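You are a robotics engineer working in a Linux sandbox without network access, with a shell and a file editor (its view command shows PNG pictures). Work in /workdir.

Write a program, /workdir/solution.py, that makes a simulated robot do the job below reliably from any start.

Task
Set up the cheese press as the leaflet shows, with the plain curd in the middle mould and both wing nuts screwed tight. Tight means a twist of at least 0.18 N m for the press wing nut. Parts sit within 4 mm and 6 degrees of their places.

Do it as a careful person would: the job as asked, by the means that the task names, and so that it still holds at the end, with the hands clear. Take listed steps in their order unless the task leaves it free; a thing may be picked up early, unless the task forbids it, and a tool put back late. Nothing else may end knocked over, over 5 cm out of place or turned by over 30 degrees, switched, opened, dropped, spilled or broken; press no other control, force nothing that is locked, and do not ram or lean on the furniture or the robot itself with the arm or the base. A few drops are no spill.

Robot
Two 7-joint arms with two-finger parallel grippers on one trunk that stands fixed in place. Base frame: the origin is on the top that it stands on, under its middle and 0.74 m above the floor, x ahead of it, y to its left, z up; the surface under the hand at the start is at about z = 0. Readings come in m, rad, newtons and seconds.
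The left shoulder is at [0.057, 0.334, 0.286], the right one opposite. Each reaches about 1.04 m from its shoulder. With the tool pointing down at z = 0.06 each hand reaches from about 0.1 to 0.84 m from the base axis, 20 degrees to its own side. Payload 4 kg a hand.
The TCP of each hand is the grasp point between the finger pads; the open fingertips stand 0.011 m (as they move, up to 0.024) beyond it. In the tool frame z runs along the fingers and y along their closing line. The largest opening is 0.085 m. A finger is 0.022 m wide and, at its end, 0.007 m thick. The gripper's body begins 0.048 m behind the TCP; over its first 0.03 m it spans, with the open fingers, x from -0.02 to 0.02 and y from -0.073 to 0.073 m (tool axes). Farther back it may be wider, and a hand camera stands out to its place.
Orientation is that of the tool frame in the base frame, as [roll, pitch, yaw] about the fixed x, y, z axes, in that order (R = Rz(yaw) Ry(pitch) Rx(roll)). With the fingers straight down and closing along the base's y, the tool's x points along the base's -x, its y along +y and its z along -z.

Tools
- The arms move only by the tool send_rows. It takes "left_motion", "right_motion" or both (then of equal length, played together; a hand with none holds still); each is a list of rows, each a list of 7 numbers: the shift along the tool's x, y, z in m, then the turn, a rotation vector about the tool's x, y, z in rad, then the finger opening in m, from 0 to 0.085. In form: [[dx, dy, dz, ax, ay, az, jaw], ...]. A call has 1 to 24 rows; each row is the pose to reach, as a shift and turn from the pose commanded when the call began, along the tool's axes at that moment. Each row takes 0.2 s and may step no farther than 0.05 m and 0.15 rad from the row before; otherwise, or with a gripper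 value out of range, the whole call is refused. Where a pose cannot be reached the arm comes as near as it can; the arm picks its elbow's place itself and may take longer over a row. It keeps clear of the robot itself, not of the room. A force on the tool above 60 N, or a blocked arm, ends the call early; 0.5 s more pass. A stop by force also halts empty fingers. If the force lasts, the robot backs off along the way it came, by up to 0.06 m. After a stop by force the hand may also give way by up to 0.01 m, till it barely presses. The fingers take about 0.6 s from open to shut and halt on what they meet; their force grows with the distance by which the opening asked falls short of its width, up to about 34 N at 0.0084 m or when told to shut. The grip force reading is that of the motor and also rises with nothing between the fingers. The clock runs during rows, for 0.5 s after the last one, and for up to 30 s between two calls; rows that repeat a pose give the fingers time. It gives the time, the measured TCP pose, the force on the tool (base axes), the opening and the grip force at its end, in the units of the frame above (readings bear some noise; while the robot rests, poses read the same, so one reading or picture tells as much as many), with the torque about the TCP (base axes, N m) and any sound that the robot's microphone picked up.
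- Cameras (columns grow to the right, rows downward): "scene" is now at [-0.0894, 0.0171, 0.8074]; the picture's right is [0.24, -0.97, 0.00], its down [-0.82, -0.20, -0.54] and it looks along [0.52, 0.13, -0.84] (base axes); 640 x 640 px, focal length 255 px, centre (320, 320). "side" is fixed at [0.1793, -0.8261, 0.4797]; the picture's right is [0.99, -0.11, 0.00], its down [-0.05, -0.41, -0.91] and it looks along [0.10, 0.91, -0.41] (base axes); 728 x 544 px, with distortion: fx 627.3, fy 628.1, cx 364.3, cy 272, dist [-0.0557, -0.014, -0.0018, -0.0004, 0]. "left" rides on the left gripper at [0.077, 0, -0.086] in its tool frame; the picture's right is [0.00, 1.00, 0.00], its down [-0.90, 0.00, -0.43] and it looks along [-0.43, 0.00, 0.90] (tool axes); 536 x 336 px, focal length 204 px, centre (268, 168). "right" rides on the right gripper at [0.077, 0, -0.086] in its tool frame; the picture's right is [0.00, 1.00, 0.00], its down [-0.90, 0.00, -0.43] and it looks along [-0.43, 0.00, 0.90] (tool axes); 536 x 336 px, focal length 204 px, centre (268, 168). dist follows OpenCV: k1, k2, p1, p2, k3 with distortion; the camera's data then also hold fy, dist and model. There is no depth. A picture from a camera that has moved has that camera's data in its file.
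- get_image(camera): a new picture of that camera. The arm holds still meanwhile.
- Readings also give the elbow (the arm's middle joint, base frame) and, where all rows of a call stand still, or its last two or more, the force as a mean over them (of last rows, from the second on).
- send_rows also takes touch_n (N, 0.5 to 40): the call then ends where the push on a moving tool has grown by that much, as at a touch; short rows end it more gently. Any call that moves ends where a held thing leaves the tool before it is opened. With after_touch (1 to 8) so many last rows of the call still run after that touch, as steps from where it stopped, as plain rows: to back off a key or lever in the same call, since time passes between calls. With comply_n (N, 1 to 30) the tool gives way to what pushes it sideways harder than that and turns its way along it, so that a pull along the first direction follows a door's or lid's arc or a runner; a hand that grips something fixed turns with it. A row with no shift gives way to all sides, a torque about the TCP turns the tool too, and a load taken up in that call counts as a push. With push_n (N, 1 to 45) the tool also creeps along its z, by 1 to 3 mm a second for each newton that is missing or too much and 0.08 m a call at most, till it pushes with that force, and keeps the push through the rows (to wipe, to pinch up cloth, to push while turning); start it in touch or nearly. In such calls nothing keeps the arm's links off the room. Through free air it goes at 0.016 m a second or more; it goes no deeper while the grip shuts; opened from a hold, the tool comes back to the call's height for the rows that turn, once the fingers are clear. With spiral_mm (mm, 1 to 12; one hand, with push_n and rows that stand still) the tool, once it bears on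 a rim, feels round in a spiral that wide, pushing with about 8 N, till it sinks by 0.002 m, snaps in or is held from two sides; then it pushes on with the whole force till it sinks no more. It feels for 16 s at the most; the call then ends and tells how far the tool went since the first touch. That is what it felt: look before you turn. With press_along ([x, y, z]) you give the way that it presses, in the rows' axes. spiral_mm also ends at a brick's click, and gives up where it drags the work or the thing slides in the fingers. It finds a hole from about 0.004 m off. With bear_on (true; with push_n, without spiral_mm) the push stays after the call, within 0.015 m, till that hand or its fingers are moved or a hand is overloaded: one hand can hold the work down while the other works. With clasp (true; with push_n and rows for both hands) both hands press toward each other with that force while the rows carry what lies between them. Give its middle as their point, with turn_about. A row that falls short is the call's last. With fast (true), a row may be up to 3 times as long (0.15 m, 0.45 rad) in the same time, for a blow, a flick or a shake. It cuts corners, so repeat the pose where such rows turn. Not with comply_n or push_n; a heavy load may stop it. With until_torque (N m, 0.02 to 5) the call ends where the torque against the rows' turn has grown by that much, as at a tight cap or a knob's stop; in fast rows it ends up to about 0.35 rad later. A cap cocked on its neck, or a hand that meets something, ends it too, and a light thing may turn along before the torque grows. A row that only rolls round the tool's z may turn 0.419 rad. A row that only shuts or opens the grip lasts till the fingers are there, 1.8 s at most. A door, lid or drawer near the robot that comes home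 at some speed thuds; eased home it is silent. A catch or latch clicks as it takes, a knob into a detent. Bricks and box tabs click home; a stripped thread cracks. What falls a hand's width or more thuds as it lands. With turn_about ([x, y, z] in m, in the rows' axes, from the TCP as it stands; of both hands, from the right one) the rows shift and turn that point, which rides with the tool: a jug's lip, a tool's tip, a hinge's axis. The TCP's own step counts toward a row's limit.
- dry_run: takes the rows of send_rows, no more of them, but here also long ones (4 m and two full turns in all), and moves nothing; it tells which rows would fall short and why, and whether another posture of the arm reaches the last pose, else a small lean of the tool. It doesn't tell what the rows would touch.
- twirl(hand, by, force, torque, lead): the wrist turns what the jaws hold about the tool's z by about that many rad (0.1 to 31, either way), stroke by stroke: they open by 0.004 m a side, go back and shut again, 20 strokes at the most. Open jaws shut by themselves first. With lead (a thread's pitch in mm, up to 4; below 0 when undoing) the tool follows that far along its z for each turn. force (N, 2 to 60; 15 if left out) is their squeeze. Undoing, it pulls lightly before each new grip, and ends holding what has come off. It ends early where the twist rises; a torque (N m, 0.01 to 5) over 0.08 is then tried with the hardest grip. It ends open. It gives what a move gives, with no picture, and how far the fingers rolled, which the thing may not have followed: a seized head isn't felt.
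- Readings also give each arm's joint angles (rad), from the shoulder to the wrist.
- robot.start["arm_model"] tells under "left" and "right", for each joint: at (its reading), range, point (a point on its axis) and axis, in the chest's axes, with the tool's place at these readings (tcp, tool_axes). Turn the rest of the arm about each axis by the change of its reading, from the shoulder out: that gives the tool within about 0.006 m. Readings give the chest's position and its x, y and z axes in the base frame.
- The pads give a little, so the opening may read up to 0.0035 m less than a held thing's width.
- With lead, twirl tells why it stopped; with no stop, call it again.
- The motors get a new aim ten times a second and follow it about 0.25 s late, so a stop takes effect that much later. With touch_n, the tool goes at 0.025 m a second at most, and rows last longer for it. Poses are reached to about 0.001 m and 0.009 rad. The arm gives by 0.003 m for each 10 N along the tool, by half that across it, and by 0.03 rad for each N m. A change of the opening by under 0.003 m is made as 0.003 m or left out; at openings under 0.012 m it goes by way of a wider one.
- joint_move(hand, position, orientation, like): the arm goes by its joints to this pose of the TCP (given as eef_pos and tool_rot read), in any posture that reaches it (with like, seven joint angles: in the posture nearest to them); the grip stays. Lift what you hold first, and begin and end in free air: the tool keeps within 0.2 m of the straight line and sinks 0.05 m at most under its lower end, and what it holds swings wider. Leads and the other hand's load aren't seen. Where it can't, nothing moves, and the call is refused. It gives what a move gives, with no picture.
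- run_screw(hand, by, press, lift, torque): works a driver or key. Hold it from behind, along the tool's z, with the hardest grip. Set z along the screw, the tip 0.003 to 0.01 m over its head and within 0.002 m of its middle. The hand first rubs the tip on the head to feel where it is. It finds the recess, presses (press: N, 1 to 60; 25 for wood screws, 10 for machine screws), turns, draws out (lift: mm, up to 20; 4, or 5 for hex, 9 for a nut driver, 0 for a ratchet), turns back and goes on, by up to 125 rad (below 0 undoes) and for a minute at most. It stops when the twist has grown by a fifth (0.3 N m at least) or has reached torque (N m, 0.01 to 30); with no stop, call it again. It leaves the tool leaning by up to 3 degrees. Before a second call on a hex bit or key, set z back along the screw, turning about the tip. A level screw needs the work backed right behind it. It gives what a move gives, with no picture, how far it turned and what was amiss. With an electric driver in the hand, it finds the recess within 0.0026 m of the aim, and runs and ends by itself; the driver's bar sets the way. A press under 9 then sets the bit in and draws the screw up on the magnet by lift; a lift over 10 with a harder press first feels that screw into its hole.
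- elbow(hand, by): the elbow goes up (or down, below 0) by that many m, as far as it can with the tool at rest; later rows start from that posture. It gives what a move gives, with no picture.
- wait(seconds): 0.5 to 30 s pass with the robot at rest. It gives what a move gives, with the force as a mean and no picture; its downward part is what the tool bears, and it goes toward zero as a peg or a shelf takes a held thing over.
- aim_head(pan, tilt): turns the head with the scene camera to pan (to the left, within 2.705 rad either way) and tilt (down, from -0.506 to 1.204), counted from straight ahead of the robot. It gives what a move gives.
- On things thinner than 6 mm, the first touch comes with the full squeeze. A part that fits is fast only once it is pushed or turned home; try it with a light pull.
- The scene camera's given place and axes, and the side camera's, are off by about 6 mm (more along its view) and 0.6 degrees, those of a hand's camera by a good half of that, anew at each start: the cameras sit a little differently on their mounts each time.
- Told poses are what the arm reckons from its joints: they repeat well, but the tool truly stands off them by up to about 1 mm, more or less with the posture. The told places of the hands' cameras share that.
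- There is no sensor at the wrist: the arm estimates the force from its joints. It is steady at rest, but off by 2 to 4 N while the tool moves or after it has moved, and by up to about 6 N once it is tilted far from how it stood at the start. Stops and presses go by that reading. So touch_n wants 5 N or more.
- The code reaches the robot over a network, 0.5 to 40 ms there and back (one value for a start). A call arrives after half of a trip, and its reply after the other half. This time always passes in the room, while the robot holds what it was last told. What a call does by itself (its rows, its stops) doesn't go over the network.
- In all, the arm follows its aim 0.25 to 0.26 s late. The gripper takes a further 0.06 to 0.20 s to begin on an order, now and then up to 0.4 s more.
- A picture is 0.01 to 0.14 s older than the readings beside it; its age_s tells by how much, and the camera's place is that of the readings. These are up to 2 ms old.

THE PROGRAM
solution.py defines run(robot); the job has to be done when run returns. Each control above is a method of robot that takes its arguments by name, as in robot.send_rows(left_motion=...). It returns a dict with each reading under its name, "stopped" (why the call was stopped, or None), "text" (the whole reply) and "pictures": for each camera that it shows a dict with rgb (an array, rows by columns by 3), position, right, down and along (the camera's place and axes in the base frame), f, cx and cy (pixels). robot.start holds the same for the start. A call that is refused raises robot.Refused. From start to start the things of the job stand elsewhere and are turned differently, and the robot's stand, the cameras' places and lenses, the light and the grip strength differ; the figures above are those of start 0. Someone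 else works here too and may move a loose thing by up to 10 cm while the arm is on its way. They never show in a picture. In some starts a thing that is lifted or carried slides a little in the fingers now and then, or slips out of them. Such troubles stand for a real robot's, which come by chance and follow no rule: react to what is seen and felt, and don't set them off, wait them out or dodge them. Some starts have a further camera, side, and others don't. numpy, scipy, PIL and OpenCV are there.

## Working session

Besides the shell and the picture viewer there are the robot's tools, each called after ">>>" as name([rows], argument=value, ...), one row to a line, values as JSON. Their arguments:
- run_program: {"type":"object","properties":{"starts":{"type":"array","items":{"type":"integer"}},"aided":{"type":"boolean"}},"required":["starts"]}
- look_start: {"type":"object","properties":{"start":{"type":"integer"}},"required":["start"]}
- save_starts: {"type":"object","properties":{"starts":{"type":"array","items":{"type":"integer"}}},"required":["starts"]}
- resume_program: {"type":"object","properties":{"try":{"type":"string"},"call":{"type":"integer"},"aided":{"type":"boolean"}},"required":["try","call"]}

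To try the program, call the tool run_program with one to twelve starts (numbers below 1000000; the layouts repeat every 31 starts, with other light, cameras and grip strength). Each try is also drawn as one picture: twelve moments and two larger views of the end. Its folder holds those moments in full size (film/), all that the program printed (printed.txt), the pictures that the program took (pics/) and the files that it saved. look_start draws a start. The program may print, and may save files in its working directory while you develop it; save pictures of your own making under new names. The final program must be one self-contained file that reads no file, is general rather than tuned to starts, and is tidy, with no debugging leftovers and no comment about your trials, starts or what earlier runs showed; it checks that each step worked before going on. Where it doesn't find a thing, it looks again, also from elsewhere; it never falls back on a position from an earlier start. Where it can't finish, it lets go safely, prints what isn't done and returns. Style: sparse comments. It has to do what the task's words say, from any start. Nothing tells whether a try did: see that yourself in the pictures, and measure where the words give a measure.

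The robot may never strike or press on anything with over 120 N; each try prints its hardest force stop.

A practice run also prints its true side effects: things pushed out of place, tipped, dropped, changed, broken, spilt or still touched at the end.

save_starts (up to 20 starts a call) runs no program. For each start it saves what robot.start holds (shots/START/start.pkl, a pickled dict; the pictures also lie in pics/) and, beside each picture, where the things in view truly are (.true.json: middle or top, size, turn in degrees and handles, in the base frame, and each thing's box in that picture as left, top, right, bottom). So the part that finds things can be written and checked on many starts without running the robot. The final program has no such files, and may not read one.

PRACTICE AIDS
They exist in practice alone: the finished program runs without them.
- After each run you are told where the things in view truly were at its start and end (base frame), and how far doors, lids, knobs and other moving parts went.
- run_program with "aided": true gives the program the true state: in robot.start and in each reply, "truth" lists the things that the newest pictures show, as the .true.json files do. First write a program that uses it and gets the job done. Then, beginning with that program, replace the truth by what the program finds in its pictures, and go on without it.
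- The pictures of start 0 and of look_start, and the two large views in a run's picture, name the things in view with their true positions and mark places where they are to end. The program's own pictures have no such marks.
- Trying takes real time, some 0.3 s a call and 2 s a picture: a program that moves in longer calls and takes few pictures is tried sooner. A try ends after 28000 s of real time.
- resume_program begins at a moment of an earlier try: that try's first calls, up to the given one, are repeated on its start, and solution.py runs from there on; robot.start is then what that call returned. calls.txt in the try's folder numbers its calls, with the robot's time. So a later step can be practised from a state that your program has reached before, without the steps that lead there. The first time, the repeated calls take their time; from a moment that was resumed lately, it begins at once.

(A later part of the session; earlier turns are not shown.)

```bash
cd /workdir && cat dev/p3_parts.py dev/p4_find.py
```

```text
# ---------------------------------------------------------------- the parts

ROD_X, ROD_TOP, THREAD_END, FOOT_TOP, BOSS_X = 128, 160.5, 134.5, 24, 66
BOARD_TOP, FALLEN = 0.008, 40 * DEG


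def rod_holes(r, height):
    return [Cylinder(r, -1, height, s * ROD_X, weights=(0, 0, 2)) for s in (1, -1)]


def rod_end(side):
    return [Cylinder(4, ROD_TOP - 22, ROD_TOP - 0.7, side * ROD_X, weights=(0, 1, 1)),
            Cylinder(3.4, ROD_TOP - 0.7, ROD_TOP, side * ROD_X, weights=(0, 0, 2))]


def bar(width, height):
    return Shape([slab(290, width, 0, height, (0.3, 0.3, 1))], rod_holes(5.15, height))


def ring(outer, inner, height, weights, gap):
    return Shape([Cylinder(outer, 0, height, weights=weights)], [Cylinder(inner, -1, height, weights=(0, 0, 1))], gap)


def wing(side):
    outline = (6.5, 1), (17.2, 6.2), (18.6, 14.6), (16.1, 17.7), (11.6, 16.7), (6.5, 9.7)
    return Prism([(side * x, -1.75, z) for x, z in outline], (0, 3.5, 0), (1, 0.5, 1))


class Kind:
    """A sort of part; falls are the tilts and spins (degrees) in which it can lie when it doesn't stand."""

    def __init__(self, name, count, shape, tint, falls=()):
        self.name, self.count, self.shape, self.tint, self.falls = name, count, shape, np.array(tint), falls
        self.height, self.long = shape.size[2], shape.size[0] > 0.1
        self.round = abs(shape.size[0] - shape.size[1]) < MM
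        self.two_way = falls == ON_SIDE or name.endswith('bar')

    def looks(self, pose):
        """The shape to match with pictures: a spring that lies shows its coils rather than its outline."""
        return COILS if self is SPRING and pose.tilt > FALLEN else self.shape


STEEL = (0.18, 0.16, 0.3)
ON_SIDE = [(90, 0)]
CURD = Shape([Cylinder(21, 2.5, 24.4, weights=(0.5, 1, 1)), Cylinder(2, 0, 26, weights=(0, 0, 0))])
FOOT = Kind('foot', 1, Shape([slab(298.6, 98.6, 0, FOOT_TOP - 0.7, (0.3, 0.3, 1))]
                             + [Cylinder(4, FOOT_TOP, ROD_TOP, s * ROD_X, weights=(0.5, 0.3, 1)) for s in (1, -1)]),
            (0.21, 0.10, 0.1))
PAN = Kind('whey pan', 1, Shape([slab(210, 62, 0, 11, (0.3, 0.3, 1))]
                                + [box(s * 105, s * 143, -15, 15, 0, 8, (0.3, 0.3, 1)) for s in (1, -1)],
                                [slab(205, 57, 4, 11, (0.2, 0, 0.3))] + rod_holes(5, 8)), STEEL)
PLATE = Kind('draining plate', 1, Shape([slab(200, 52.5, 0, 12, (0.3, 0.3, 1))]
                                        + [Cylinder(21.5, 12, 16, s * BOSS_X, weights=(0.5, 0, 0.5)) for s in (1, 0, -1)]),
             (-0.24, 0.52, 0.06))
MOULD = Kind('mould', 3, ring(26, 22.75, 43.1, (0.5, 1, 1), 2), (0.18, 0.09, 0.54), ON_SIDE)
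CHILLI = Kind('chilli curd', 1, CURD, (0.51, -0.29, 0.28), ON_SIDE)
PLAIN = Kind('plain curd', 1, CURD, (0.26, -0.06, 0.4), ON_SIDE)
HERB = Kind('herb curd', 1, CURD, (0.12, -0.20, 0.38), ON_SIDE)
FOLLOWER = Kind('follower', 3, Shape([Cylinder(21.85, 0, 11.2, weights=(0.5, 1, 1)), Cylinder(9.75, 11.2, 31.3, weights=(0.3, 1, 1))]),
                (0.46, -0.31, 0.19), [(120, 0), (180, 0)])
WOOD_BAR = Kind('wooden bar', 1, bar(30, 14), (0.44, -0.26, 0.31))
RED_BAR = Kind('red bar', 1, bar(24, 8), (1.0, 0.14, 0.0))
SPRING = Kind('spring', 2, ring(8.05, 5.2, 24, (0.5, 1, 1), 1), STEEL, ON_SIDE)
COILS = Shape(SPRING.shape.solids + [Cylinder(8.05, z, z + 4, weights=(0.8, 0, 0.8)) for z in (2, 10, 18)], SPRING.shape.hollows, 1)
WASHER = Kind('washer', 2, ring(12, 4.45, 2.6, (0.3, 0.3, 1), 1), (0.45, -0.69, -0.09), ON_SIDE)
NUT = Kind('wing nut', 2, Shape([Cylinder(7.2, 0, 10.7, weights=(0.5, 0.5, 1)), wing(1), wing(-1)],
                                [Cylinder(4.1, -1, 10.7, weights=(0, 0, 1))], 1), STEEL, [(90, 17), (90, -17), (128, 0)])
KINDS = [FOOT, PAN, PLATE, WOOD_BAR, RED_BAR, MOULD, CHILLI, PLAIN, HERB, FOLLOWER, WASHER, SPRING, NUT]

CURDS, SMALL_STEEL = (CHILLI, PLAIN, HERB), (SPRING, NUT)

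# The width between the pads, then the ways to hold it, best first: the lean of the tool (degrees), the height of the
# fingertips over the part's underside and their distance from its middle toward the camera (mm).
HOLDS = {PAN: (62, [(25, 1.2, 15), (15, 1.2, 24)]),
         PLATE: (52.5, [(0, 6, 0), (15, 4.5, 0), (-15, 4.5, 0)]),
         MOULD: (52, [(15, 20, 0), (0, 22, 0), (-20, 20, 0), (30, 20, 0)]),
         FOLLOWER: (20, [(15, 15, 0), (0, 16, 0), (-20, 15, 0), (30, 15, 0)]),
         SPRING: (16.5, [(20, 7, 0), (0, 10.5, 0), (-20, 7, 0), (35, 6, 0)]),
         WASHER: (24, [(0, -1.5, 0), (15, -4, 0), (-15, -4, 0), (0, 0.6, 0)]),
         NUT: (15, [(0, 1.5, 0)])}
HOLDS.update({curd: (42, [(0, 13, 0), (15, 11, 0), (-15, 11, 0), (30, 9, 0)]) for curd in CURDS})
HOLDS.update({kind: (width, [(lean, z, aside) for z in (low, 1.2) for lean, aside in ((15, 24), (30, 8), (0, 36))])
              for kind, width, low in ((WOOD_BAR, 30, -3), (RED_BAR, 24, -5))})

# For parts that are only moved or stood up: the width between the pads, the height of the grip and its places along the part.
SHIFT_HOLDS = {kind: (HOLDS[kind][0], kind.height / 2, [0]) for kind in HOLDS}
SHIFT_HOLDS.update({PAN: (62, 5.5, [0, 40, -40]), PLATE: (52.5, 8, [0, 35, -35, 70, -70]), RED_BAR: (24, 4, [0, 40, -40]),
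                    WOOD_BAR: (30, 7, [0, 45, -45, 90, -90]), FOLLOWER: (44, 6, [0]), SPRING: (16.5, 16, [0]),
                    NUT: (3.5, 14.5, [18.5, -18.5])})
WING_TIPS = (38, 14, [0])


# ---------------------------------------------------------------- finding the parts

CELL, CORNER, CELLS = 0.002, np.array([-0.08, -0.72]), (720, 350)
HEIGHTS = np.array([0, 4, 8, 13, 18]) * MM


class Thing:
    def __init__(self, kind, pose, score=0.0):
        self.kind, self.shape, self.pose, self.score = kind, kind.shape, pose, score
        self.inspected, self.misses, self.drags = False, 0, 0

    @property
    def middle(self):
        return self.pose(self.shape.middle)

    def distance(self, points):
        local = self.pose.inv(points)
        local = local[np.all(np.abs(local - self.shape.middle) < self.shape.size / 2 + 0.03, 1)]
        return min(-depth_in(s, local).max() for s in self.shape.solids) if len(local) else 0.03

    def overlaps(self, other):
        return any(np.mean(a.shape.holds((a.pose.inv * b.pose)(b.shape.core), 2 * MM)) > 0.25 or
                   np.linalg.norm((a.middle - b.middle)[:2]) < max(0.016, 0.4 * min(a.shape.size[:2]))
                   for a, b in ((self, other), (other, self)))


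def board_white(views):
    """The tint of the green board, by which a camera's colour cast is taken out."""
    tints = np.vstack([(v.tint + v.white)[v.free > 0][::7] for v in views])
    white = np.array([-0.17, -0.15, 0])
    for reach in (0.14, 0.1, 0.07, 0.05):
        white = np.median(tints[np.linalg.norm(tints[:, :2] - white[:2], axis=1) < reach], 0)
    return white


def likeness(tints, tint):
    spread = 0.06 + 0.13 * np.linalg.norm(tint[:2])
    return np.exp(-0.5 * np.sum(((tints - tint) / (spread, spread, 0.7)) ** 2, -1)).astype(np.float32)


def chart(views, images, z):
    """The images laid on the level z and blended, each counting most right under its camera."""
    xs, ys = (CORNER[i] + CELL * np.arange(CELLS[1 - i], dtype=np.float32) for i in (0, 1))
    total, weight = 0, 1e-7
    for view, image in zip(views, images):
        lens = np.array([[view.f, 0, view.centre[0]], [0, view.f, view.centre[1]], [0, 0, 1]])
        H = lens @ view.pose.R.T @ np.stack([CELL * Y, CELL * X, np.r_[CORNER, z] - view.pose.p], 1)
        laid, free = (cv2.warpPerspective(m.astype(np.float32), H, CELLS, flags=cv2.INTER_LINEAR | cv2.WARP_INVERSE_MAP)
                      for m in (image, view.free))
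        x, y, height = view.pose.p - z * Z
        w = (free > 0.99) * (1 + ((xs[:, None] - x) ** 2 + (ys - y) ** 2) / height ** 2) ** -4 / height ** 2
        total, weight = total + w * laid, weight + w
    return (total / (weight + 0.02)).astype(np.float32)


def footprint(shape, yaw):
    """A filter that likes the shape's colour under it and not round it."""
    half = int(np.hypot(*shape.size[:2]) / 2 / CELL) + 6
    ticks = np.arange(-half, half + 1) * CELL
    points = np.stack(np.broadcast_arrays(ticks[:, None], ticks, 0), -1) @ turn(yaw * Z)
    under = np.any([shape.holds(points + z * Z) for z in (1 * MM, 3 * MM)], 0).astype(np.uint8)
    near, far = (cv2.dilate(under, np.ones((n, n))) for n in (5, 11))
    return (under / under.sum() - 0.7 * (far - near) / (far - near).sum()).astype(np.float32)


def cells_of(points):
    return ((points[..., 1::-1] - CORNER[::-1]) / CELL).round().astype(np.int32)


def lookup(plan, points):
    j, i = cells_of(points).clip(0, np.array(CELLS) - 1).T
    return plan[i, j]


class Room:
    """What stays as it is: the table, the board, the leaflet behind it, the cloth and the robot's own stands."""

    def __init__(self, views):
        green = chart(views, [likeness(v.tint, np.zeros(3)) for v in views], BOARD_TOP) > 0.3
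        green = cv2.morphologyEx(green.astype(np.uint8), cv2.MORPH_OPEN, np.ones((5, 5)))
        _, labels, stats, _ = cv2.connectedComponentsWithStats(green)
        large = np.flatnonzero(stats[1:, cv2.CC_STAT_AREA] > 1500) + 1
        if not len(large):
            raise Trouble('the board is not in sight')
        outline = cv2.boxPoints(cv2.minAreaRect(cv2.findNonZero(np.isin(labels, large).astype(np.uint8))))
        outline = np.c_[outline[:, ::-1] * CELL + CORNER, np.zeros(4)]
        self.board, self.back = Prism(outline / MM, Z * BOARD_TOP / MM), np.sort(outline[:, 0])[2:].mean()
        middle = outline[:, 1].mean() / MM
        self.leaflet = Prism([(self.back / MM + x, middle - 230, z) for x, z in ((8, 0), (200, 0), (200, 280), (140, 280))], Y * 460)
        self.stands = [Cylinder(50, 0, 300), Cylinder(48, 0, 300, 60, 330), Cylinder(48, 0, 300, 60, -330)]
        red = chart(views, [v.tint[..., 0] - v.tint[..., 2].clip(-9, 0) * 0.1 + v.tint[..., 1].clip(-9, 0) > 0.6 for v in views], 0.02) > 0.5
        cloth = cv2.morphologyEx(red.astype(np.uint8), cv2.MORPH_CLOSE, np.ones((5, 5)))
        cloth = cv2.morphologyEx(cloth, cv2.MORPH_OPEN, cv2.getStructuringElement(cv2.MORPH_ELLIPSE, (25, 25)))
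        self.off_cloth = (cv2.distanceTransform(1 - cloth, cv2.DIST_L2, 3).clip(0, 99) - cv2.distanceTransform(cloth, cv2.DIST_L2, 3)) * CELL
        bare = cv2.fillConvexPoly(np.ones_like(cloth), cells_of(outline), 0)
        self.open = ((self.off_cloth > 0.008) & (cv2.distanceTransform(bare, cv2.DIST_L2, 3) * CELL < 0.21)).astype(np.uint8)
        (j0, i0), (j1, _) = cells_of(np.array([[self.back / MM - 4, middle + y] for y in (-240, 240)]) * MM)
        self.open[i0:, j0:j1] = 0
        self.spots = [np.array([self.back - x, middle * MM + y, BOARD_TOP]) for x in (0.065, 0.11, 0.155) for y in np.arange(-7, 8) * 0.05]
        for stand in self.stands:
            cv2.circle(self.open, cells_of(stand.axis).tolist(), int((stand.r + 0.008) / CELL), 0, -1)

    def level(self, points):
        return BOARD_TOP * (depth_in(self.board, points * (1, 1, 0) + Z * BOARD_TOP / 2) > 0)

    def distance(self, points):
        cloth = np.maximum(lookup(self.off_cloth, points) + 0.4 * (points[:, 2] - 0.03).clip(0), points[:, 2] - 0.11)
        low = points[points[:, 2] < BOARD_TOP - MM, :2]
        beside = (low @ self.board.normals[:4, :2].T - self.board.offsets[:4]).max(1).min(initial=1)
        return min(cloth.min(), beside, *(-depth_in(body, points).max() for body in [self.leaflet] + self.stands))


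def seeds(kind, views, others, room):
    """Places and yaws where the pictures' colours hint at a part of this kind."""
    small_steel = kind in SMALL_STEEL
    images = [v.glitter if small_steel else likeness(v.tint, kind.tint) for v in views]
    hints = chart(views, images, BOARD_TOP + min(kind.height * (0.5 if small_steel else 1), 0.043 if kind.round else 0.024))
    for other in others:
        corners = other.pose(other.shape.corners)
        hull = cv2.convexHull(cells_of(corners))
        cv2.polylines(cv2.fillConvexPoly(hints, hull, 0), [hull], True, 0, 5)
    hints *= room.open
    yaws = np.arange(0, 180, 4) * DEG if kind.long else [0.0]
    maps = np.stack([cv2.filter2D(hints, -1, footprint(WASHER.shape if small_steel else kind.shape, a)) for a in yaws])
    best, found = cv2.GaussianBlur(maps.max(0), (0, 0), 1), []
    while len(found) < (8 if small_steel else kind.count + 2 + 2 * kind.round) and best.max() > 0.015:
        i, j = np.unravel_index(best.argmax(), best.shape)
        found.append((np.r_[CORNER + CELL * np.array([i, j]), 0], yaws[maps[:, i, j].argmax()]))
        cv2.circle(best, (int(j), int(i)), int(0.5 * max(kind.shape.size[0], 0.035) / CELL), 0, -1)
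    return found


def standing(kind, yaw):
    if kind.long:
        return [turn((yaw + a * DEG) * Z) for a in (-3, -1.5, 0, 1.5, 3)]
    return [turn((yaw + a * DEG) * Z) for a in range(0, 1 if kind.round else 180, 15)]


def leaning(kind, yaw):
    if kind.long:
        return [turn(yaw * Z) @ turn(a * DEG * axis) for axis, size in ((X, 20), (Y, 3)) for a in (size, -size)]
    return [turn(18 * DEG * axis) @ R for axis in Cylinder.ring(6 if kind.round else 4) for R in standing(kind, yaw)]


def lying(kind, yaw):
    return [turn(a * DEG * Z) @ turn(tilt * DEG * X) @ turn(spin * DEG * Z) for tilt, spin in kind.falls
            for a in range(0, 1 if tilt == 180 else 180 if kind.two_way else 360, 20)]


def judge(kind, pose, views, screens=()):
    """How well edges and colours agree with a part at this pose."""
    tints, glitter = [], []
    for view in views:
        points = pose(kind.shape.core)
        for other, where in screens:
            points = points[~other.hides(where.inv(points), where.inv(view.pose.p))]
        cells = view.cells(view.project(points[view.sees(points)]))
        tints, glitter = tints + list(view.tint[cells]), glitter + list(view.glitter[cells])
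    if len(tints) < 25:
        return 0.0
    colour = likeness(np.array(tints), kind.tint).mean() + 0.1 * (kind is WASHER)
    if kind in SMALL_STEEL:
        colour = (colour + 0.3) * min(1, np.mean(glitter) / 0.38) ** 3
    return support(kind.looks(pose), pose, views, screens) * colour ** 0.5


def lookalikes(kind):
    return SMALL_STEEL if kind in SMALL_STEEL else (kind,)


def nearest(views, spot):
    return sorted((v for v in views if v.sees(spot)), key=lambda v: np.linalg.norm(v.pose.p - spot))[:4]


def locate(kinds, place, yaw, views, reach=9, screens=(), heights=HEIGHTS):
    """The kind and the pose, standing, leaning or lying near this place, that explain most in the pictures."""
    spot = np.r_[place[:2], max(0.02, place[2])]
    views, found = nearest(views, spot), [(0, Thing(kinds[0], Pose(spot)))]
    if not views:
        return found[0][1]
    step = np.linalg.norm(views[0].pose.p - spot) / views[0].f * 1.6 / MM
    shifts = np.vstack([lattice(reach, step) + z * Z for z in heights])
    for kind, (turns, bonus, twist) in itertools.product(kinds, ((standing, 1.1, 0.3), (leaning, 0.93, 6), (lying, 1, 6))):
        shape = kind.shape
        poses = [Pose(np.r_[(place - R @ shape.middle)[:2], -(shape.corners @ R.T)[:, 2].min()], R) for R in turns(kind, yaw)]
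        for _, pose in search(kind.looks(poses[0]), poses, views, shifts, 1, screens)[:2] if poses else ():
            pose = fit(shape, pose, views, 3, (twist, twist, 6), (2, 1.5, 1.25), screens)
            thing = Thing(kind, pose, bonus * judge(kind, pose, views, screens))
            found.append((thing.score * sum(v.edges(shape, v.pose.inv * pose, screens)[3].sum() for v in views) ** 0.6, thing))
    return max(found, key=lambda f: f[0])[1]


def detect(wanted, views, others, room):
    """Looks for the wanted kinds (one entry a piece) clear of the other things; the large ones come first."""
    wanted, found = list(wanted), []
    for group in ([FOOT], [PAN, PLATE, WOOD_BAR, RED_BAR], [MOULD, *CURDS, FOLLOWER, WASHER], [SPRING]):
        hopes = [locate(lookalikes(kind), place, yaw, views) for kind in group if kind in wanted
                 for place, yaw in seeds(kind, views, others + found, room)]
        for thing in sorted(hopes, key=lambda t: -t.score):
            sure = thing.score > {WASHER: 0.17, SPRING: 0.25, NUT: 0.25}.get(thing.kind, 0.36) and lookup(room.open, thing.middle)
            if sure and thing.kind in wanted and not any(thing.overlaps(t) for t in others + found):
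                wanted.remove(thing.kind)
                found.append(thing)
    return found


def calibrate(views, foot):
    """A hand camera's mount, from the finger pads and the foot in its pictures."""
    pads = [Shape([pad(views[0].jaw, side)], gap=1) for side in (1, -1)]
    rough = [View(v.picture, Pose(), v.jaw, CAMERA) for v in views]
    shifts = lattice(10, 1, (X, Y, Z))
    mount = CAMERA + -shifts[sum(scores(p, Pose(), rough, shifts, 1, masked=False) for p in pads).argmax()]
    for view in views:
        view.set_mount(mount)
    foot = locate([FOOT], foot.p, foot.yaw, views, 15).pose
    foot = Pose(foot.p, turn(foot.yaw * Z))

    def sights(x):
        eye = nudge(mount.inv, x, np.zeros(3))
        moved = nudge(foot, np.r_[x[6:9], 0, 0, x[9]], np.zeros(3))
        return ([(v, p, eye, (), False) for v in views for p in pads]
                + [(v, FOOT.shape, eye * v.tool.inv * moved + x[10 + 3 * k:13 + 3 * k], (), True) for k, v in enumerate(views)])
    sigma = [2 * MM] * 3 + [0.6 * DEG] * 3 + [4 * MM] * 3 + [DEG] + [0.08 * MM] * 3 * len(views)
    return nudge(mount.inv, solve(sights, sigma, (3, 2.5, 2, 1.5, 1.25)), np.zeros(3)).inv
```

```bash
cd /workdir && cat dev/p5_arm.py dev/x_dev.py dev/x_shift.py
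```

```text
# ---------------------------------------------------------------- the arms

SHOULDER, UPPER_ARM, FOREARM, WRIST = np.array([0.06, 0.33, 0.2858]), 0.4208, 0.3143, 0.3095
LIMITS = np.array([3.054, 2.2, 3.054, 2.53, 3.054, 2.04, 3.054])


def down(yaw, lean=0.0):
    """Fingers down. At yaw 0 the camera is on the robot's side; a lean brings it over the fingertips."""
    return turn(yaw * Z) @ turn(lean * Y) @ np.diag([-1.0, 1, -1])


def between(a, b, shares, laps=0):
    """Poses on the straight way from a to b, with whole extra laps about the upright."""
    q = Rotation.from_matrix(b.R @ a.R.T).as_quat()
    twist = wrap(2 * np.arctan2(q[2], q[3])) + 2 * np.pi * laps
    swing = turn_of(turn(-twist * Z) @ b.R @ a.R.T)
    return [Pose(a.p + t * (b.p - a.p), turn(t * twist * Z) @ turn(t * swing) @ a.R) for t in shares]


class Arm:
    def __init__(self, robot, name):
        self.robot, self.name, self.side = robot, name, 1 if name == 'left' else -1
        self.shoulder = SHOULDER * (1, self.side, 1)
        self.home = Pose((0.33, 0.56 * self.side, 0.34), down(80 * DEG * self.side))
        self.mount, self.white, self.jaw, self.aim = CAMERA, np.zeros(3), OPEN, Pose()
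        self.held = self.grip = self.taken_at = None
        self.read(robot.start)

    def read(self, reply):
        def value(key):
            return np.array(reply[f'{self.name}_{key}'], float)
        self.tool = Pose(value('eef_pos'), Rotation.from_euler('xyz', value('tool_rot')).as_matrix())
        self.force, self.torque, self.joints = value('force'), value('ft_torque'), value('joint angles')
        self.width, self.squeeze, self.elbow = float(value('grip_width')), float(value('finger_force')), value('elbow')
        # The arm rests within half a step of what it was told, so the aim is kept unless the reading rules it out.
        off, twist = self.aim.p - self.tool.p, turn_of(self.aim.R @ self.tool.R.T)
        known = np.linalg.norm(off) < 2.5 * MM and np.linalg.norm(twist) < DEG
        self.aim = self.tool.turned(known * twist.clip(-0.3 * DEG, 0.3 * DEG)) + known * off.clip(-0.55 * MM, 0.55 * MM)
        return reply.get('stopped')

    def posture(self, tool, swivel=0.3):
        """Joint angles for a tool pose, with the elbow up and a little outward."""
        v = tool(-WRIST * Z) - self.shoulder
        span, u = np.linalg.norm(v).clip(0.15, UPPER_ARM + FOREARM - 1e-4), unit(v)
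        up = turn(-self.side * swivel * u) @ unit(Z - u[2] * u)
        along = (UPPER_ARM ** 2 - FOREARM ** 2 + span ** 2) / (2 * span * UPPER_ARM)
        upper, hinge = along * u + np.sqrt(1 - along ** 2) * up, np.cross(up, u)
        frame = np.stack([np.cross(hinge, upper), hinge, upper], 1)
        bend = np.arccos((span ** 2 - UPPER_ARM ** 2 - FOREARM ** 2) / (2 * UPPER_ARM * FOREARM))
        wrist = (frame @ turn(bend * Y)).T @ tool.R @ np.diag([-1.0, -1, 1])
        first, last = (Rotation.from_matrix(m).as_euler('ZYZ') for m in (frame, wrist))
        return np.r_[first, bend, last] * (-self.side, 1, self.side, 1, self.side, 1, self.side)

    def ease(self, tool):
        """The least angle that a joint has left before its stop or before the arm is straight."""
        q = self.posture(tool)
        return min((LIMITS - np.abs(q) - (0, 0, 0, -0.1, 0, 0, 0.4)).min(), q[3] - 0.35, q[5] - 0.1)

    def laps(self, a, b, roll):
        """The way round from a to b that keeps the last joint, now at roll, within its range."""
        def worst(laps):
            q = np.unwrap([self.posture(p)[6] for p in between(a, b, np.linspace(0, 1, 9), laps)])
            return abs(q[-1] + 2 * np.pi * np.round((roll - q[0]) / (2 * np.pi)))
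        return min((0, 1, -1), key=worst)

    def way(self, a, b, step, turn_step, laps=0, gentle=False):
        fine = between(a, b, (0, 0.1), laps)
        size = max(np.linalg.norm(b.p - a.p) / step, 10 * np.linalg.norm(turn_of(fine[1].R @ fine[0].R.T)) / turn_step)
        if not gentle or size < 1:
            count = max(1, int(np.ceil(size)))
            return between(a, b, np.arange(1, count + 1) / count, laps)
        steps = np.r_[0.3, 0.65, np.ones(max(0, int(np.ceil(size - 1.9)))), 0.65, 0.3]
        return between(a, b, np.cumsum(steps) / steps.sum(), laps)

    def rows(self, poses, start, jaw):
        return {f'{self.name}_motion': [[*(start.inv * p).p.tolist(), *turn_of(start.R.T @ p.R).tolist(), float(jaw)] for p in poses]}

    def send(self, poses, jaw=None, **options):
        """Returns whether a touch or a twist that was asked for ended the call."""
        self.jaw = self.jaw if jaw is None else float(np.clip(jaw, 0, OPEN))
        try:
            reply = self.robot.send_rows(**self.rows(poses, self.aim, self.jaw), **options)
        except self.robot.Refused as refusal:
            raise Trouble(refusal)
        self.aim = poses[-1]
        stopped = self.read(reply)
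        if stopped and 'asked' not in stopped: note('   stop', stopped[:150], self.force, self.torque)  #D
        if stopped and not (options and 'asked' in stopped):
            raise (Slip if 'left the tool' in stopped else Trouble)(stopped)
        if not stopped and (np.linalg.norm(self.tool.p - poses[-1].p) > 0.012 or np.linalg.norm(self.tool.R - poses[-1].R) > 0.1):
            note('   short', (self.tool.p - poses[-1].p) / MM, turn_of(self.tool.R @ poses[-1].R.T) / DEG, poses[-1].p, self.joints)  #D
            raise Short(f'the {self.name} hand fell short')
        return bool(stopped)

    def follow(self, poses, jaw=None, **options):
        return any(self.send(poses[k:k + 22], jaw, **options) for k in range(0, len(poses), 22))

    def go(self, target, jaw=None, step=0.045, laps=0):
        self.follow(self.way(self.aim, target, step, 0.14, laps, True), jaw)

    def rise(self, height):
        """Goes up; where the robot itself or the arm's length is in the way, by a step toward the middle of the table."""
        top = self.aim.p[2] + height
        for _ in range(2):
            with contextlib.suppress(Short):
                return self.go(self.aim + Z * (top - self.aim.p[2]))
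            self.feel(self.aim + 0.045 * unit((0.42 * X - self.aim.p) * (1, 0.5, 0)))
        self.go(self.aim + Z * (top - self.aim.p[2]))

    def roll(self, angle, step, about=None, **options):
        """Turns clockwise, seen from above."""
        angles = np.linspace(0, angle, int(np.ceil(abs(angle) / step)) + 1)[1:]
        return self.follow([self.aim * Pose(R=turn(a * Z)) if about is None else self.aim.turned(-a * Z, about) for a in angles], **options)

    def settle(self, target, points, within):
        """Comes at the target anew from above until the points (tool frame) stand right, seen from above."""
        self.go(target)
        for k in range(14):
            if np.linalg.norm((self.tool(points) - target(points))[:, :2], axis=1).max() < within * (1 + k / 10):
                break
            away = turn(k * 2.4 * Z) @ (2.5 * MM, 0, 2 * MM)
            self.send([target.turned(10 * away * (1, 1, (-1) ** k)) + away, target])
        note('   settle', k, (self.tool(points) - target(points)).ravel() / MM)  #D

    def feel(self, target, speed=0.02, force=7):
        """Moves until it touches something; returns whether it did."""
        return self.follow(self.way(self.aim, target, speed * 0.2, 0.03), touch_n=force)

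    def blocked(self, target, speed=0.02):
        """Like feel, but the touch has to show twice, since setting off can pass for one."""
        return self.feel(target, speed) and self.feel(target, speed)

    def wriggle(self, start, depth, radius, force=12):
        """Goes down from the start in small circles, so that an edge can't stay caught on a step."""
        self.follow([start + radius * (k < 20) * turn(k * np.pi / 3 * Z)[:, 0] + -depth * k / 20 * Z for k in range(21)], touch_n=force)

    def set_jaw(self, jaw):
        self.send([self.aim], jaw)

    def grasp(self, jaw):
        try:
            self.set_jaw(jaw)
        except Slip:
            self.set_jaw(jaw)

    def grasp_softly(self, width):
        """Closes on soft food just far enough to bear it; returns whether it does."""
        for short in (3, 3.8, 4.6, 5.4, 6.4):
            self.grasp(width - short * MM)
            if self.steady(lambda: self.squeeze, 5) > 1.1:
                return True
            self.grasp(width + 0.008)
        return False

    def reaches(self, stops):
        poses, roll = [self.aim], self.joints[6]
        for stop in stops:
            poses += self.way(poses[-1], stop, 0.25, 0.9, self.laps(poses[-1], stop, roll))
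            roll = self.posture(stop)[6]
        try:
            reply = self.robot.dry_run(**self.rows(poses[1:25], self.aim, self.jaw))
        except self.robot.Refused:
            note('  dry refused')  #D
            return False
        if reply.get(f'{self.name} hand would fall short'): note('  dry', reply['text'][:260])  #D
        return not reply.get(f'{self.name} hand would fall short')

    @property
    def wound_up(self):
        wrist = unit(self.tool(-WRIST * Z) - self.shoulder)
        outward = self.side * unit(np.cross(Z, wrist)) @ (self.elbow - self.shoulder)
        return self.joints[1] < 0 or self.joints[5] < 0 or outward < -0.08 or abs(self.joints[0]) > 2.2

    def unwind(self, tool):
        """Goes by its joints to the usual posture; only high above the work."""
        try:
            self.read(self.robot.joint_move(hand=self.name, position=tool.p.tolist(), like=self.posture(tool).tolist(),
                                            orientation=Rotation.from_matrix(tool.R).as_euler('xyz').tolist()))
        except self.robot.Refused:
            self.go(tool, laps=self.laps(self.tool, tool, self.joints[6]))

    def steady(self, reading, count):
        values = []
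        for _ in range(count):
            self.read(self.robot.wait(seconds=0.5))
            values.append(reading())
        note('     steady', np.array(values))  #D
        return np.median(values)

    def twist(self):
        """The torque that resists a clockwise turn."""
        return self.steady(lambda: self.torque[2], 3)

    def grips(self):
        return self.width > 1.5 * MM and (self.squeeze > 1 or self.steady(lambda: self.squeeze, 4) > 0.3)

    def look(self):
        self.read(self.robot.wait(seconds=0.5))
        picture = self.robot.get_image(camera=self.name)['pictures'][self.name]
        picture['n'] = count_picture()  #D
        return View(picture, self.tool, min(self.width, OPEN), self.mount, self.white)


import pickle, time, traceback, gzip
RESUME = None
np.set_printoptions(precision=2, suppress=True, linewidth=250)
_D = dict(n=0, snaps=[], log=None, calls=0, t=0)
def note(*a):
    if _D['log'] is None: _D['log'] = open('log.txt', 'w')
    print('%4d' % _D['calls'], *a, file=_D['log'], flush=True)
def count_picture():
    _D['n'] += 1
    return _D['n'] - 1
def _shape(s):
    for k in KINDS:
        if k.shape is s: return k.name
    return [(type(b).__name__, b.__dict__) for b in s.solids]
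def snap(name, views, items):
    for v in views:
        _D['snaps'].append(dict(name=name, call=_D['calls'], n=v.picture['n'], tool=(v.tool.p, v.tool.R), cam=(v.pose.p, v.pose.R), jaw=v.jaw, white=v.white,
                                items=[(_shape(s), p.p, p.R) for s, p in items]))
def checkpoint(job, goal=None):
    th = lambda t: (t.kind.name, t.pose.p, t.pose.R, t.score)
    pp = lambda p: None if p is None else (p.p, p.R)
    room = {k: v for k, v in job.room.__dict__.items() if k in ('back', 'off_cloth', 'open', 'spots')}
    room['off_cloth'] = room['off_cloth'].astype(np.float16)
    bodies = dict(board=job.room.board.__dict__, leaflet=job.room.leaflet.__dict__, stands=[b.__dict__ for b in job.room.stands])
    d = dict(loose=[th(t) for t in job.loose], fitted=[th(t) for t in job.fitted], room=room, bodies=bodies, goal=pp(goal), turners=[a.name for a in job.turners],
             arms=[(pp(a.mount), a.white, a.jaw, job.loose.index(a.held) if a.held else None, pp(a.grip)) for a in job.arms])
    gzip.open('state%d.pkl' % _D['calls'], 'wb').write(pickle.dumps(d))
def _mk(cls, dd):
    b = object.__new__(cls); b.__dict__.update(dd); return b
def restore(job, path=None):
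    path = path or RESUME
    if not path: return False
    d = pickle.loads(gzip.open('/workdir/runs/' + path).read()); by = {k.name: k for k in KINDS}
    th = lambda t: Thing(by[t[0]], Pose(t[1], t[2]), t[3])
    job.loose, job.fitted = [th(t) for t in d['loose']], [th(t) for t in d['fitted']]
    job.foot = job.fitted[0]; job.room = _mk(Room, d['room']); job.room.off_cloth = job.room.off_cloth.astype(np.float32)
    job.room.board, job.room.leaflet = _mk(Prism, d['bodies']['board']), _mk(Prism, d['bodies']['leaflet'])
    job.room.stands = [_mk(Cylinder, b) for b in d['bodies']['stands']]
    for a, (m, w, jaw, held, grip) in zip(job.arms, d['arms']):
        a.mount, a.white, a.jaw, a.held, a.grip = Pose(*m), w, jaw, None if held is None else job.loose[held], grip and Pose(*grip)
    job.room.__dict__.setdefault('spots', [np.array([job.room.back - x, job.foot.pose.p[1] + y, BOARD_TOP]) for x in (0.065, 0.11, 0.155) for y in np.arange(-7, 8) * 0.05]); job.turners = [job.arms[n == 'right'] for n in d.get('turners', [])]
    job.goal = d['goal'] and Pose(*d['goal'])
    _D['calls'] = int(path.split('state')[1].split('.')[0])
    return True
class _Spy:
    def __init__(s, r): s.r = r; s.start = r.start; s.Refused = r.Refused
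    def __getattr__(s, k):
        def f(**kw):
            r = getattr(s.r, k)(**kw); _D['calls'] += 1
            _D['t'] = r.get('time_s', _D['t'])
            if r.get('sound') or r.get('sounds') or ' heard' in r.get('text', ''): note('   SOUND', r.get('sound') or r.get('sounds') or r['text'][r['text'].find('heard') - 30:][:140])
            return r
        return f
_run = run
def run(robot):
    try:
        _run(_Spy(robot))
    except SystemExit: pass
    except Exception:
        note(traceback.format_exc()); print(traceback.format_exc()[-300:])
    finally:
        note('end t', _D['t']); pickle.dump(_D['snaps'], open('snaps.pkl', 'wb'))

def _try(job, f):
    try: return f()
    except Trouble as t:
        note('  TROUBLE', t)
        for _ in range(3):
            with contextlib.suppress(Trouble):
                job.recover(); break
def _seat(job, kind):
    return Seat(kind, job.foot, *{SPRING: (ROD_X, 115.5, ROD_TOP), NUT: (ROD_X, NUT_SEAT, ROD_TOP), WOOD_BAR: (0, 101.5, ROD_TOP)}.get(kind, (0, 60, ROD_TOP)))
def _fetch(job, kind, others):
    """try_seat up to the pick"""
    seat = _seat(job, kind)
    def step():
        mine = [t for t in job.candidates(kind) if all(np.linalg.norm(t.middle - o)>0.02 for o in others)]
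        if not mine:
            views = [v for arm in job.arms for v in job.look_from(arm, LOOKOUTS)]
            job.loose = [t for t in job.loose if t.kind not in SMALL_STEEL and judge(t.kind, t.pose, nearest(views, t.middle), job.screens(t)) > 0.25]
            job.take_stock(views); return
        thing = mine[0]
        cost, arm, tools, spin = job.plan(thing, seat) if thing.pose.tilt < FALLEN else (np.inf,) * 4
        if cost > 28 or thing.misses % (2 if thing.kind is NUT else 3) == (1 if thing.kind is NUT else 2):
            return job.shift(thing)
        job.pick(arm, thing, thing.pose.inv * tools[0])
        return arm
    for k in range(8):
        arm = _try(job, step)
        if arm:
            print(kind.name, 'fetched after', k); note('  FETCHED', k); return arm
    print(kind.name, 'NOT fetched'); note('  NOT FETCHED')
def _others(job, thing):
    return [t.middle for t in job.loose if t is not thing and t.kind in lookalikes(thing.kind)]
def _run(robot):
    job = Job(robot); job.begin()
    global STEPS
    STEPS = STEPS[:2]; job.tighten = lambda: None; job.assemble()
    for thing in [t for t in job.loose if t.pose.tilt > FALLEN or t.kind is WOOD_BAR and t.middle[0] < 0.22]:
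        note('== fetch', thing.kind.name)
        arm = _fetch(job, thing.kind, _others(job, thing))
        if arm: _try(job, lambda: job.set_down(arm, arm.taken_at))
    done = []
    for kind in TOPPLE:
        cand = [t for t in job.loose if t.kind is kind and t.pose.tilt < FALLEN and t not in done]
        if not cand: continue
        thing = max(cand, key=lambda t: t.middle[0]); others = _others(job, thing); note('== topple', kind.name)
        arm = _fetch(job, kind, others)
        if not arm: continue
        thing = arm.held
        spots = [p for p in job.room.spots if job.clearance(p + Z * 0.01 + Cylinder.ring(8) * 0.045, [thing]) > 0.029]
        rng = np.random.default_rng(int(job.foot.pose.p[0] * 1e6)); best = []
        for spot in spots[:14]:
            for yaw in rng.uniform(0, 2 * np.pi, 4):
                tool = Pose(spot + Z * 0.06, down(yaw, 62 * DEG))
                low = np.vstack([(tool * arm.grip)(kind.shape.corners), tool(pad(arm.width, 1).corners)])[:, 2].min()
                tool = tool + Z * (spot[2] - low + 0.001)
                best.append((job.strain(arm, tool + Z * 0.004, arm.width + 0.012, [thing]), tool))
        tool = min(best, key=lambda b: b[0])[1]
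        def drop():
            job.travel(arm, tool + Z * 0.03); arm.go(tool + Z * (0.004 if kind is SPRING else 0.012))
            if kind is not SPRING: arm.go(arm.aim.turned(20 * DEG * arm.aim.R[:, 1]) + Z * 0.035)
            job.let_go(arm); arm.rise(0.06)
        _try(job, drop)
        job.loose.remove(thing); note('== fetch toppled', kind.name)
        arm = _fetch(job, kind, others)
        if arm:
            done.append(arm.held); _try(job, lambda: job.set_down(arm, arm.taken_at))
TOPPLE = [SPRING, NUT]
```

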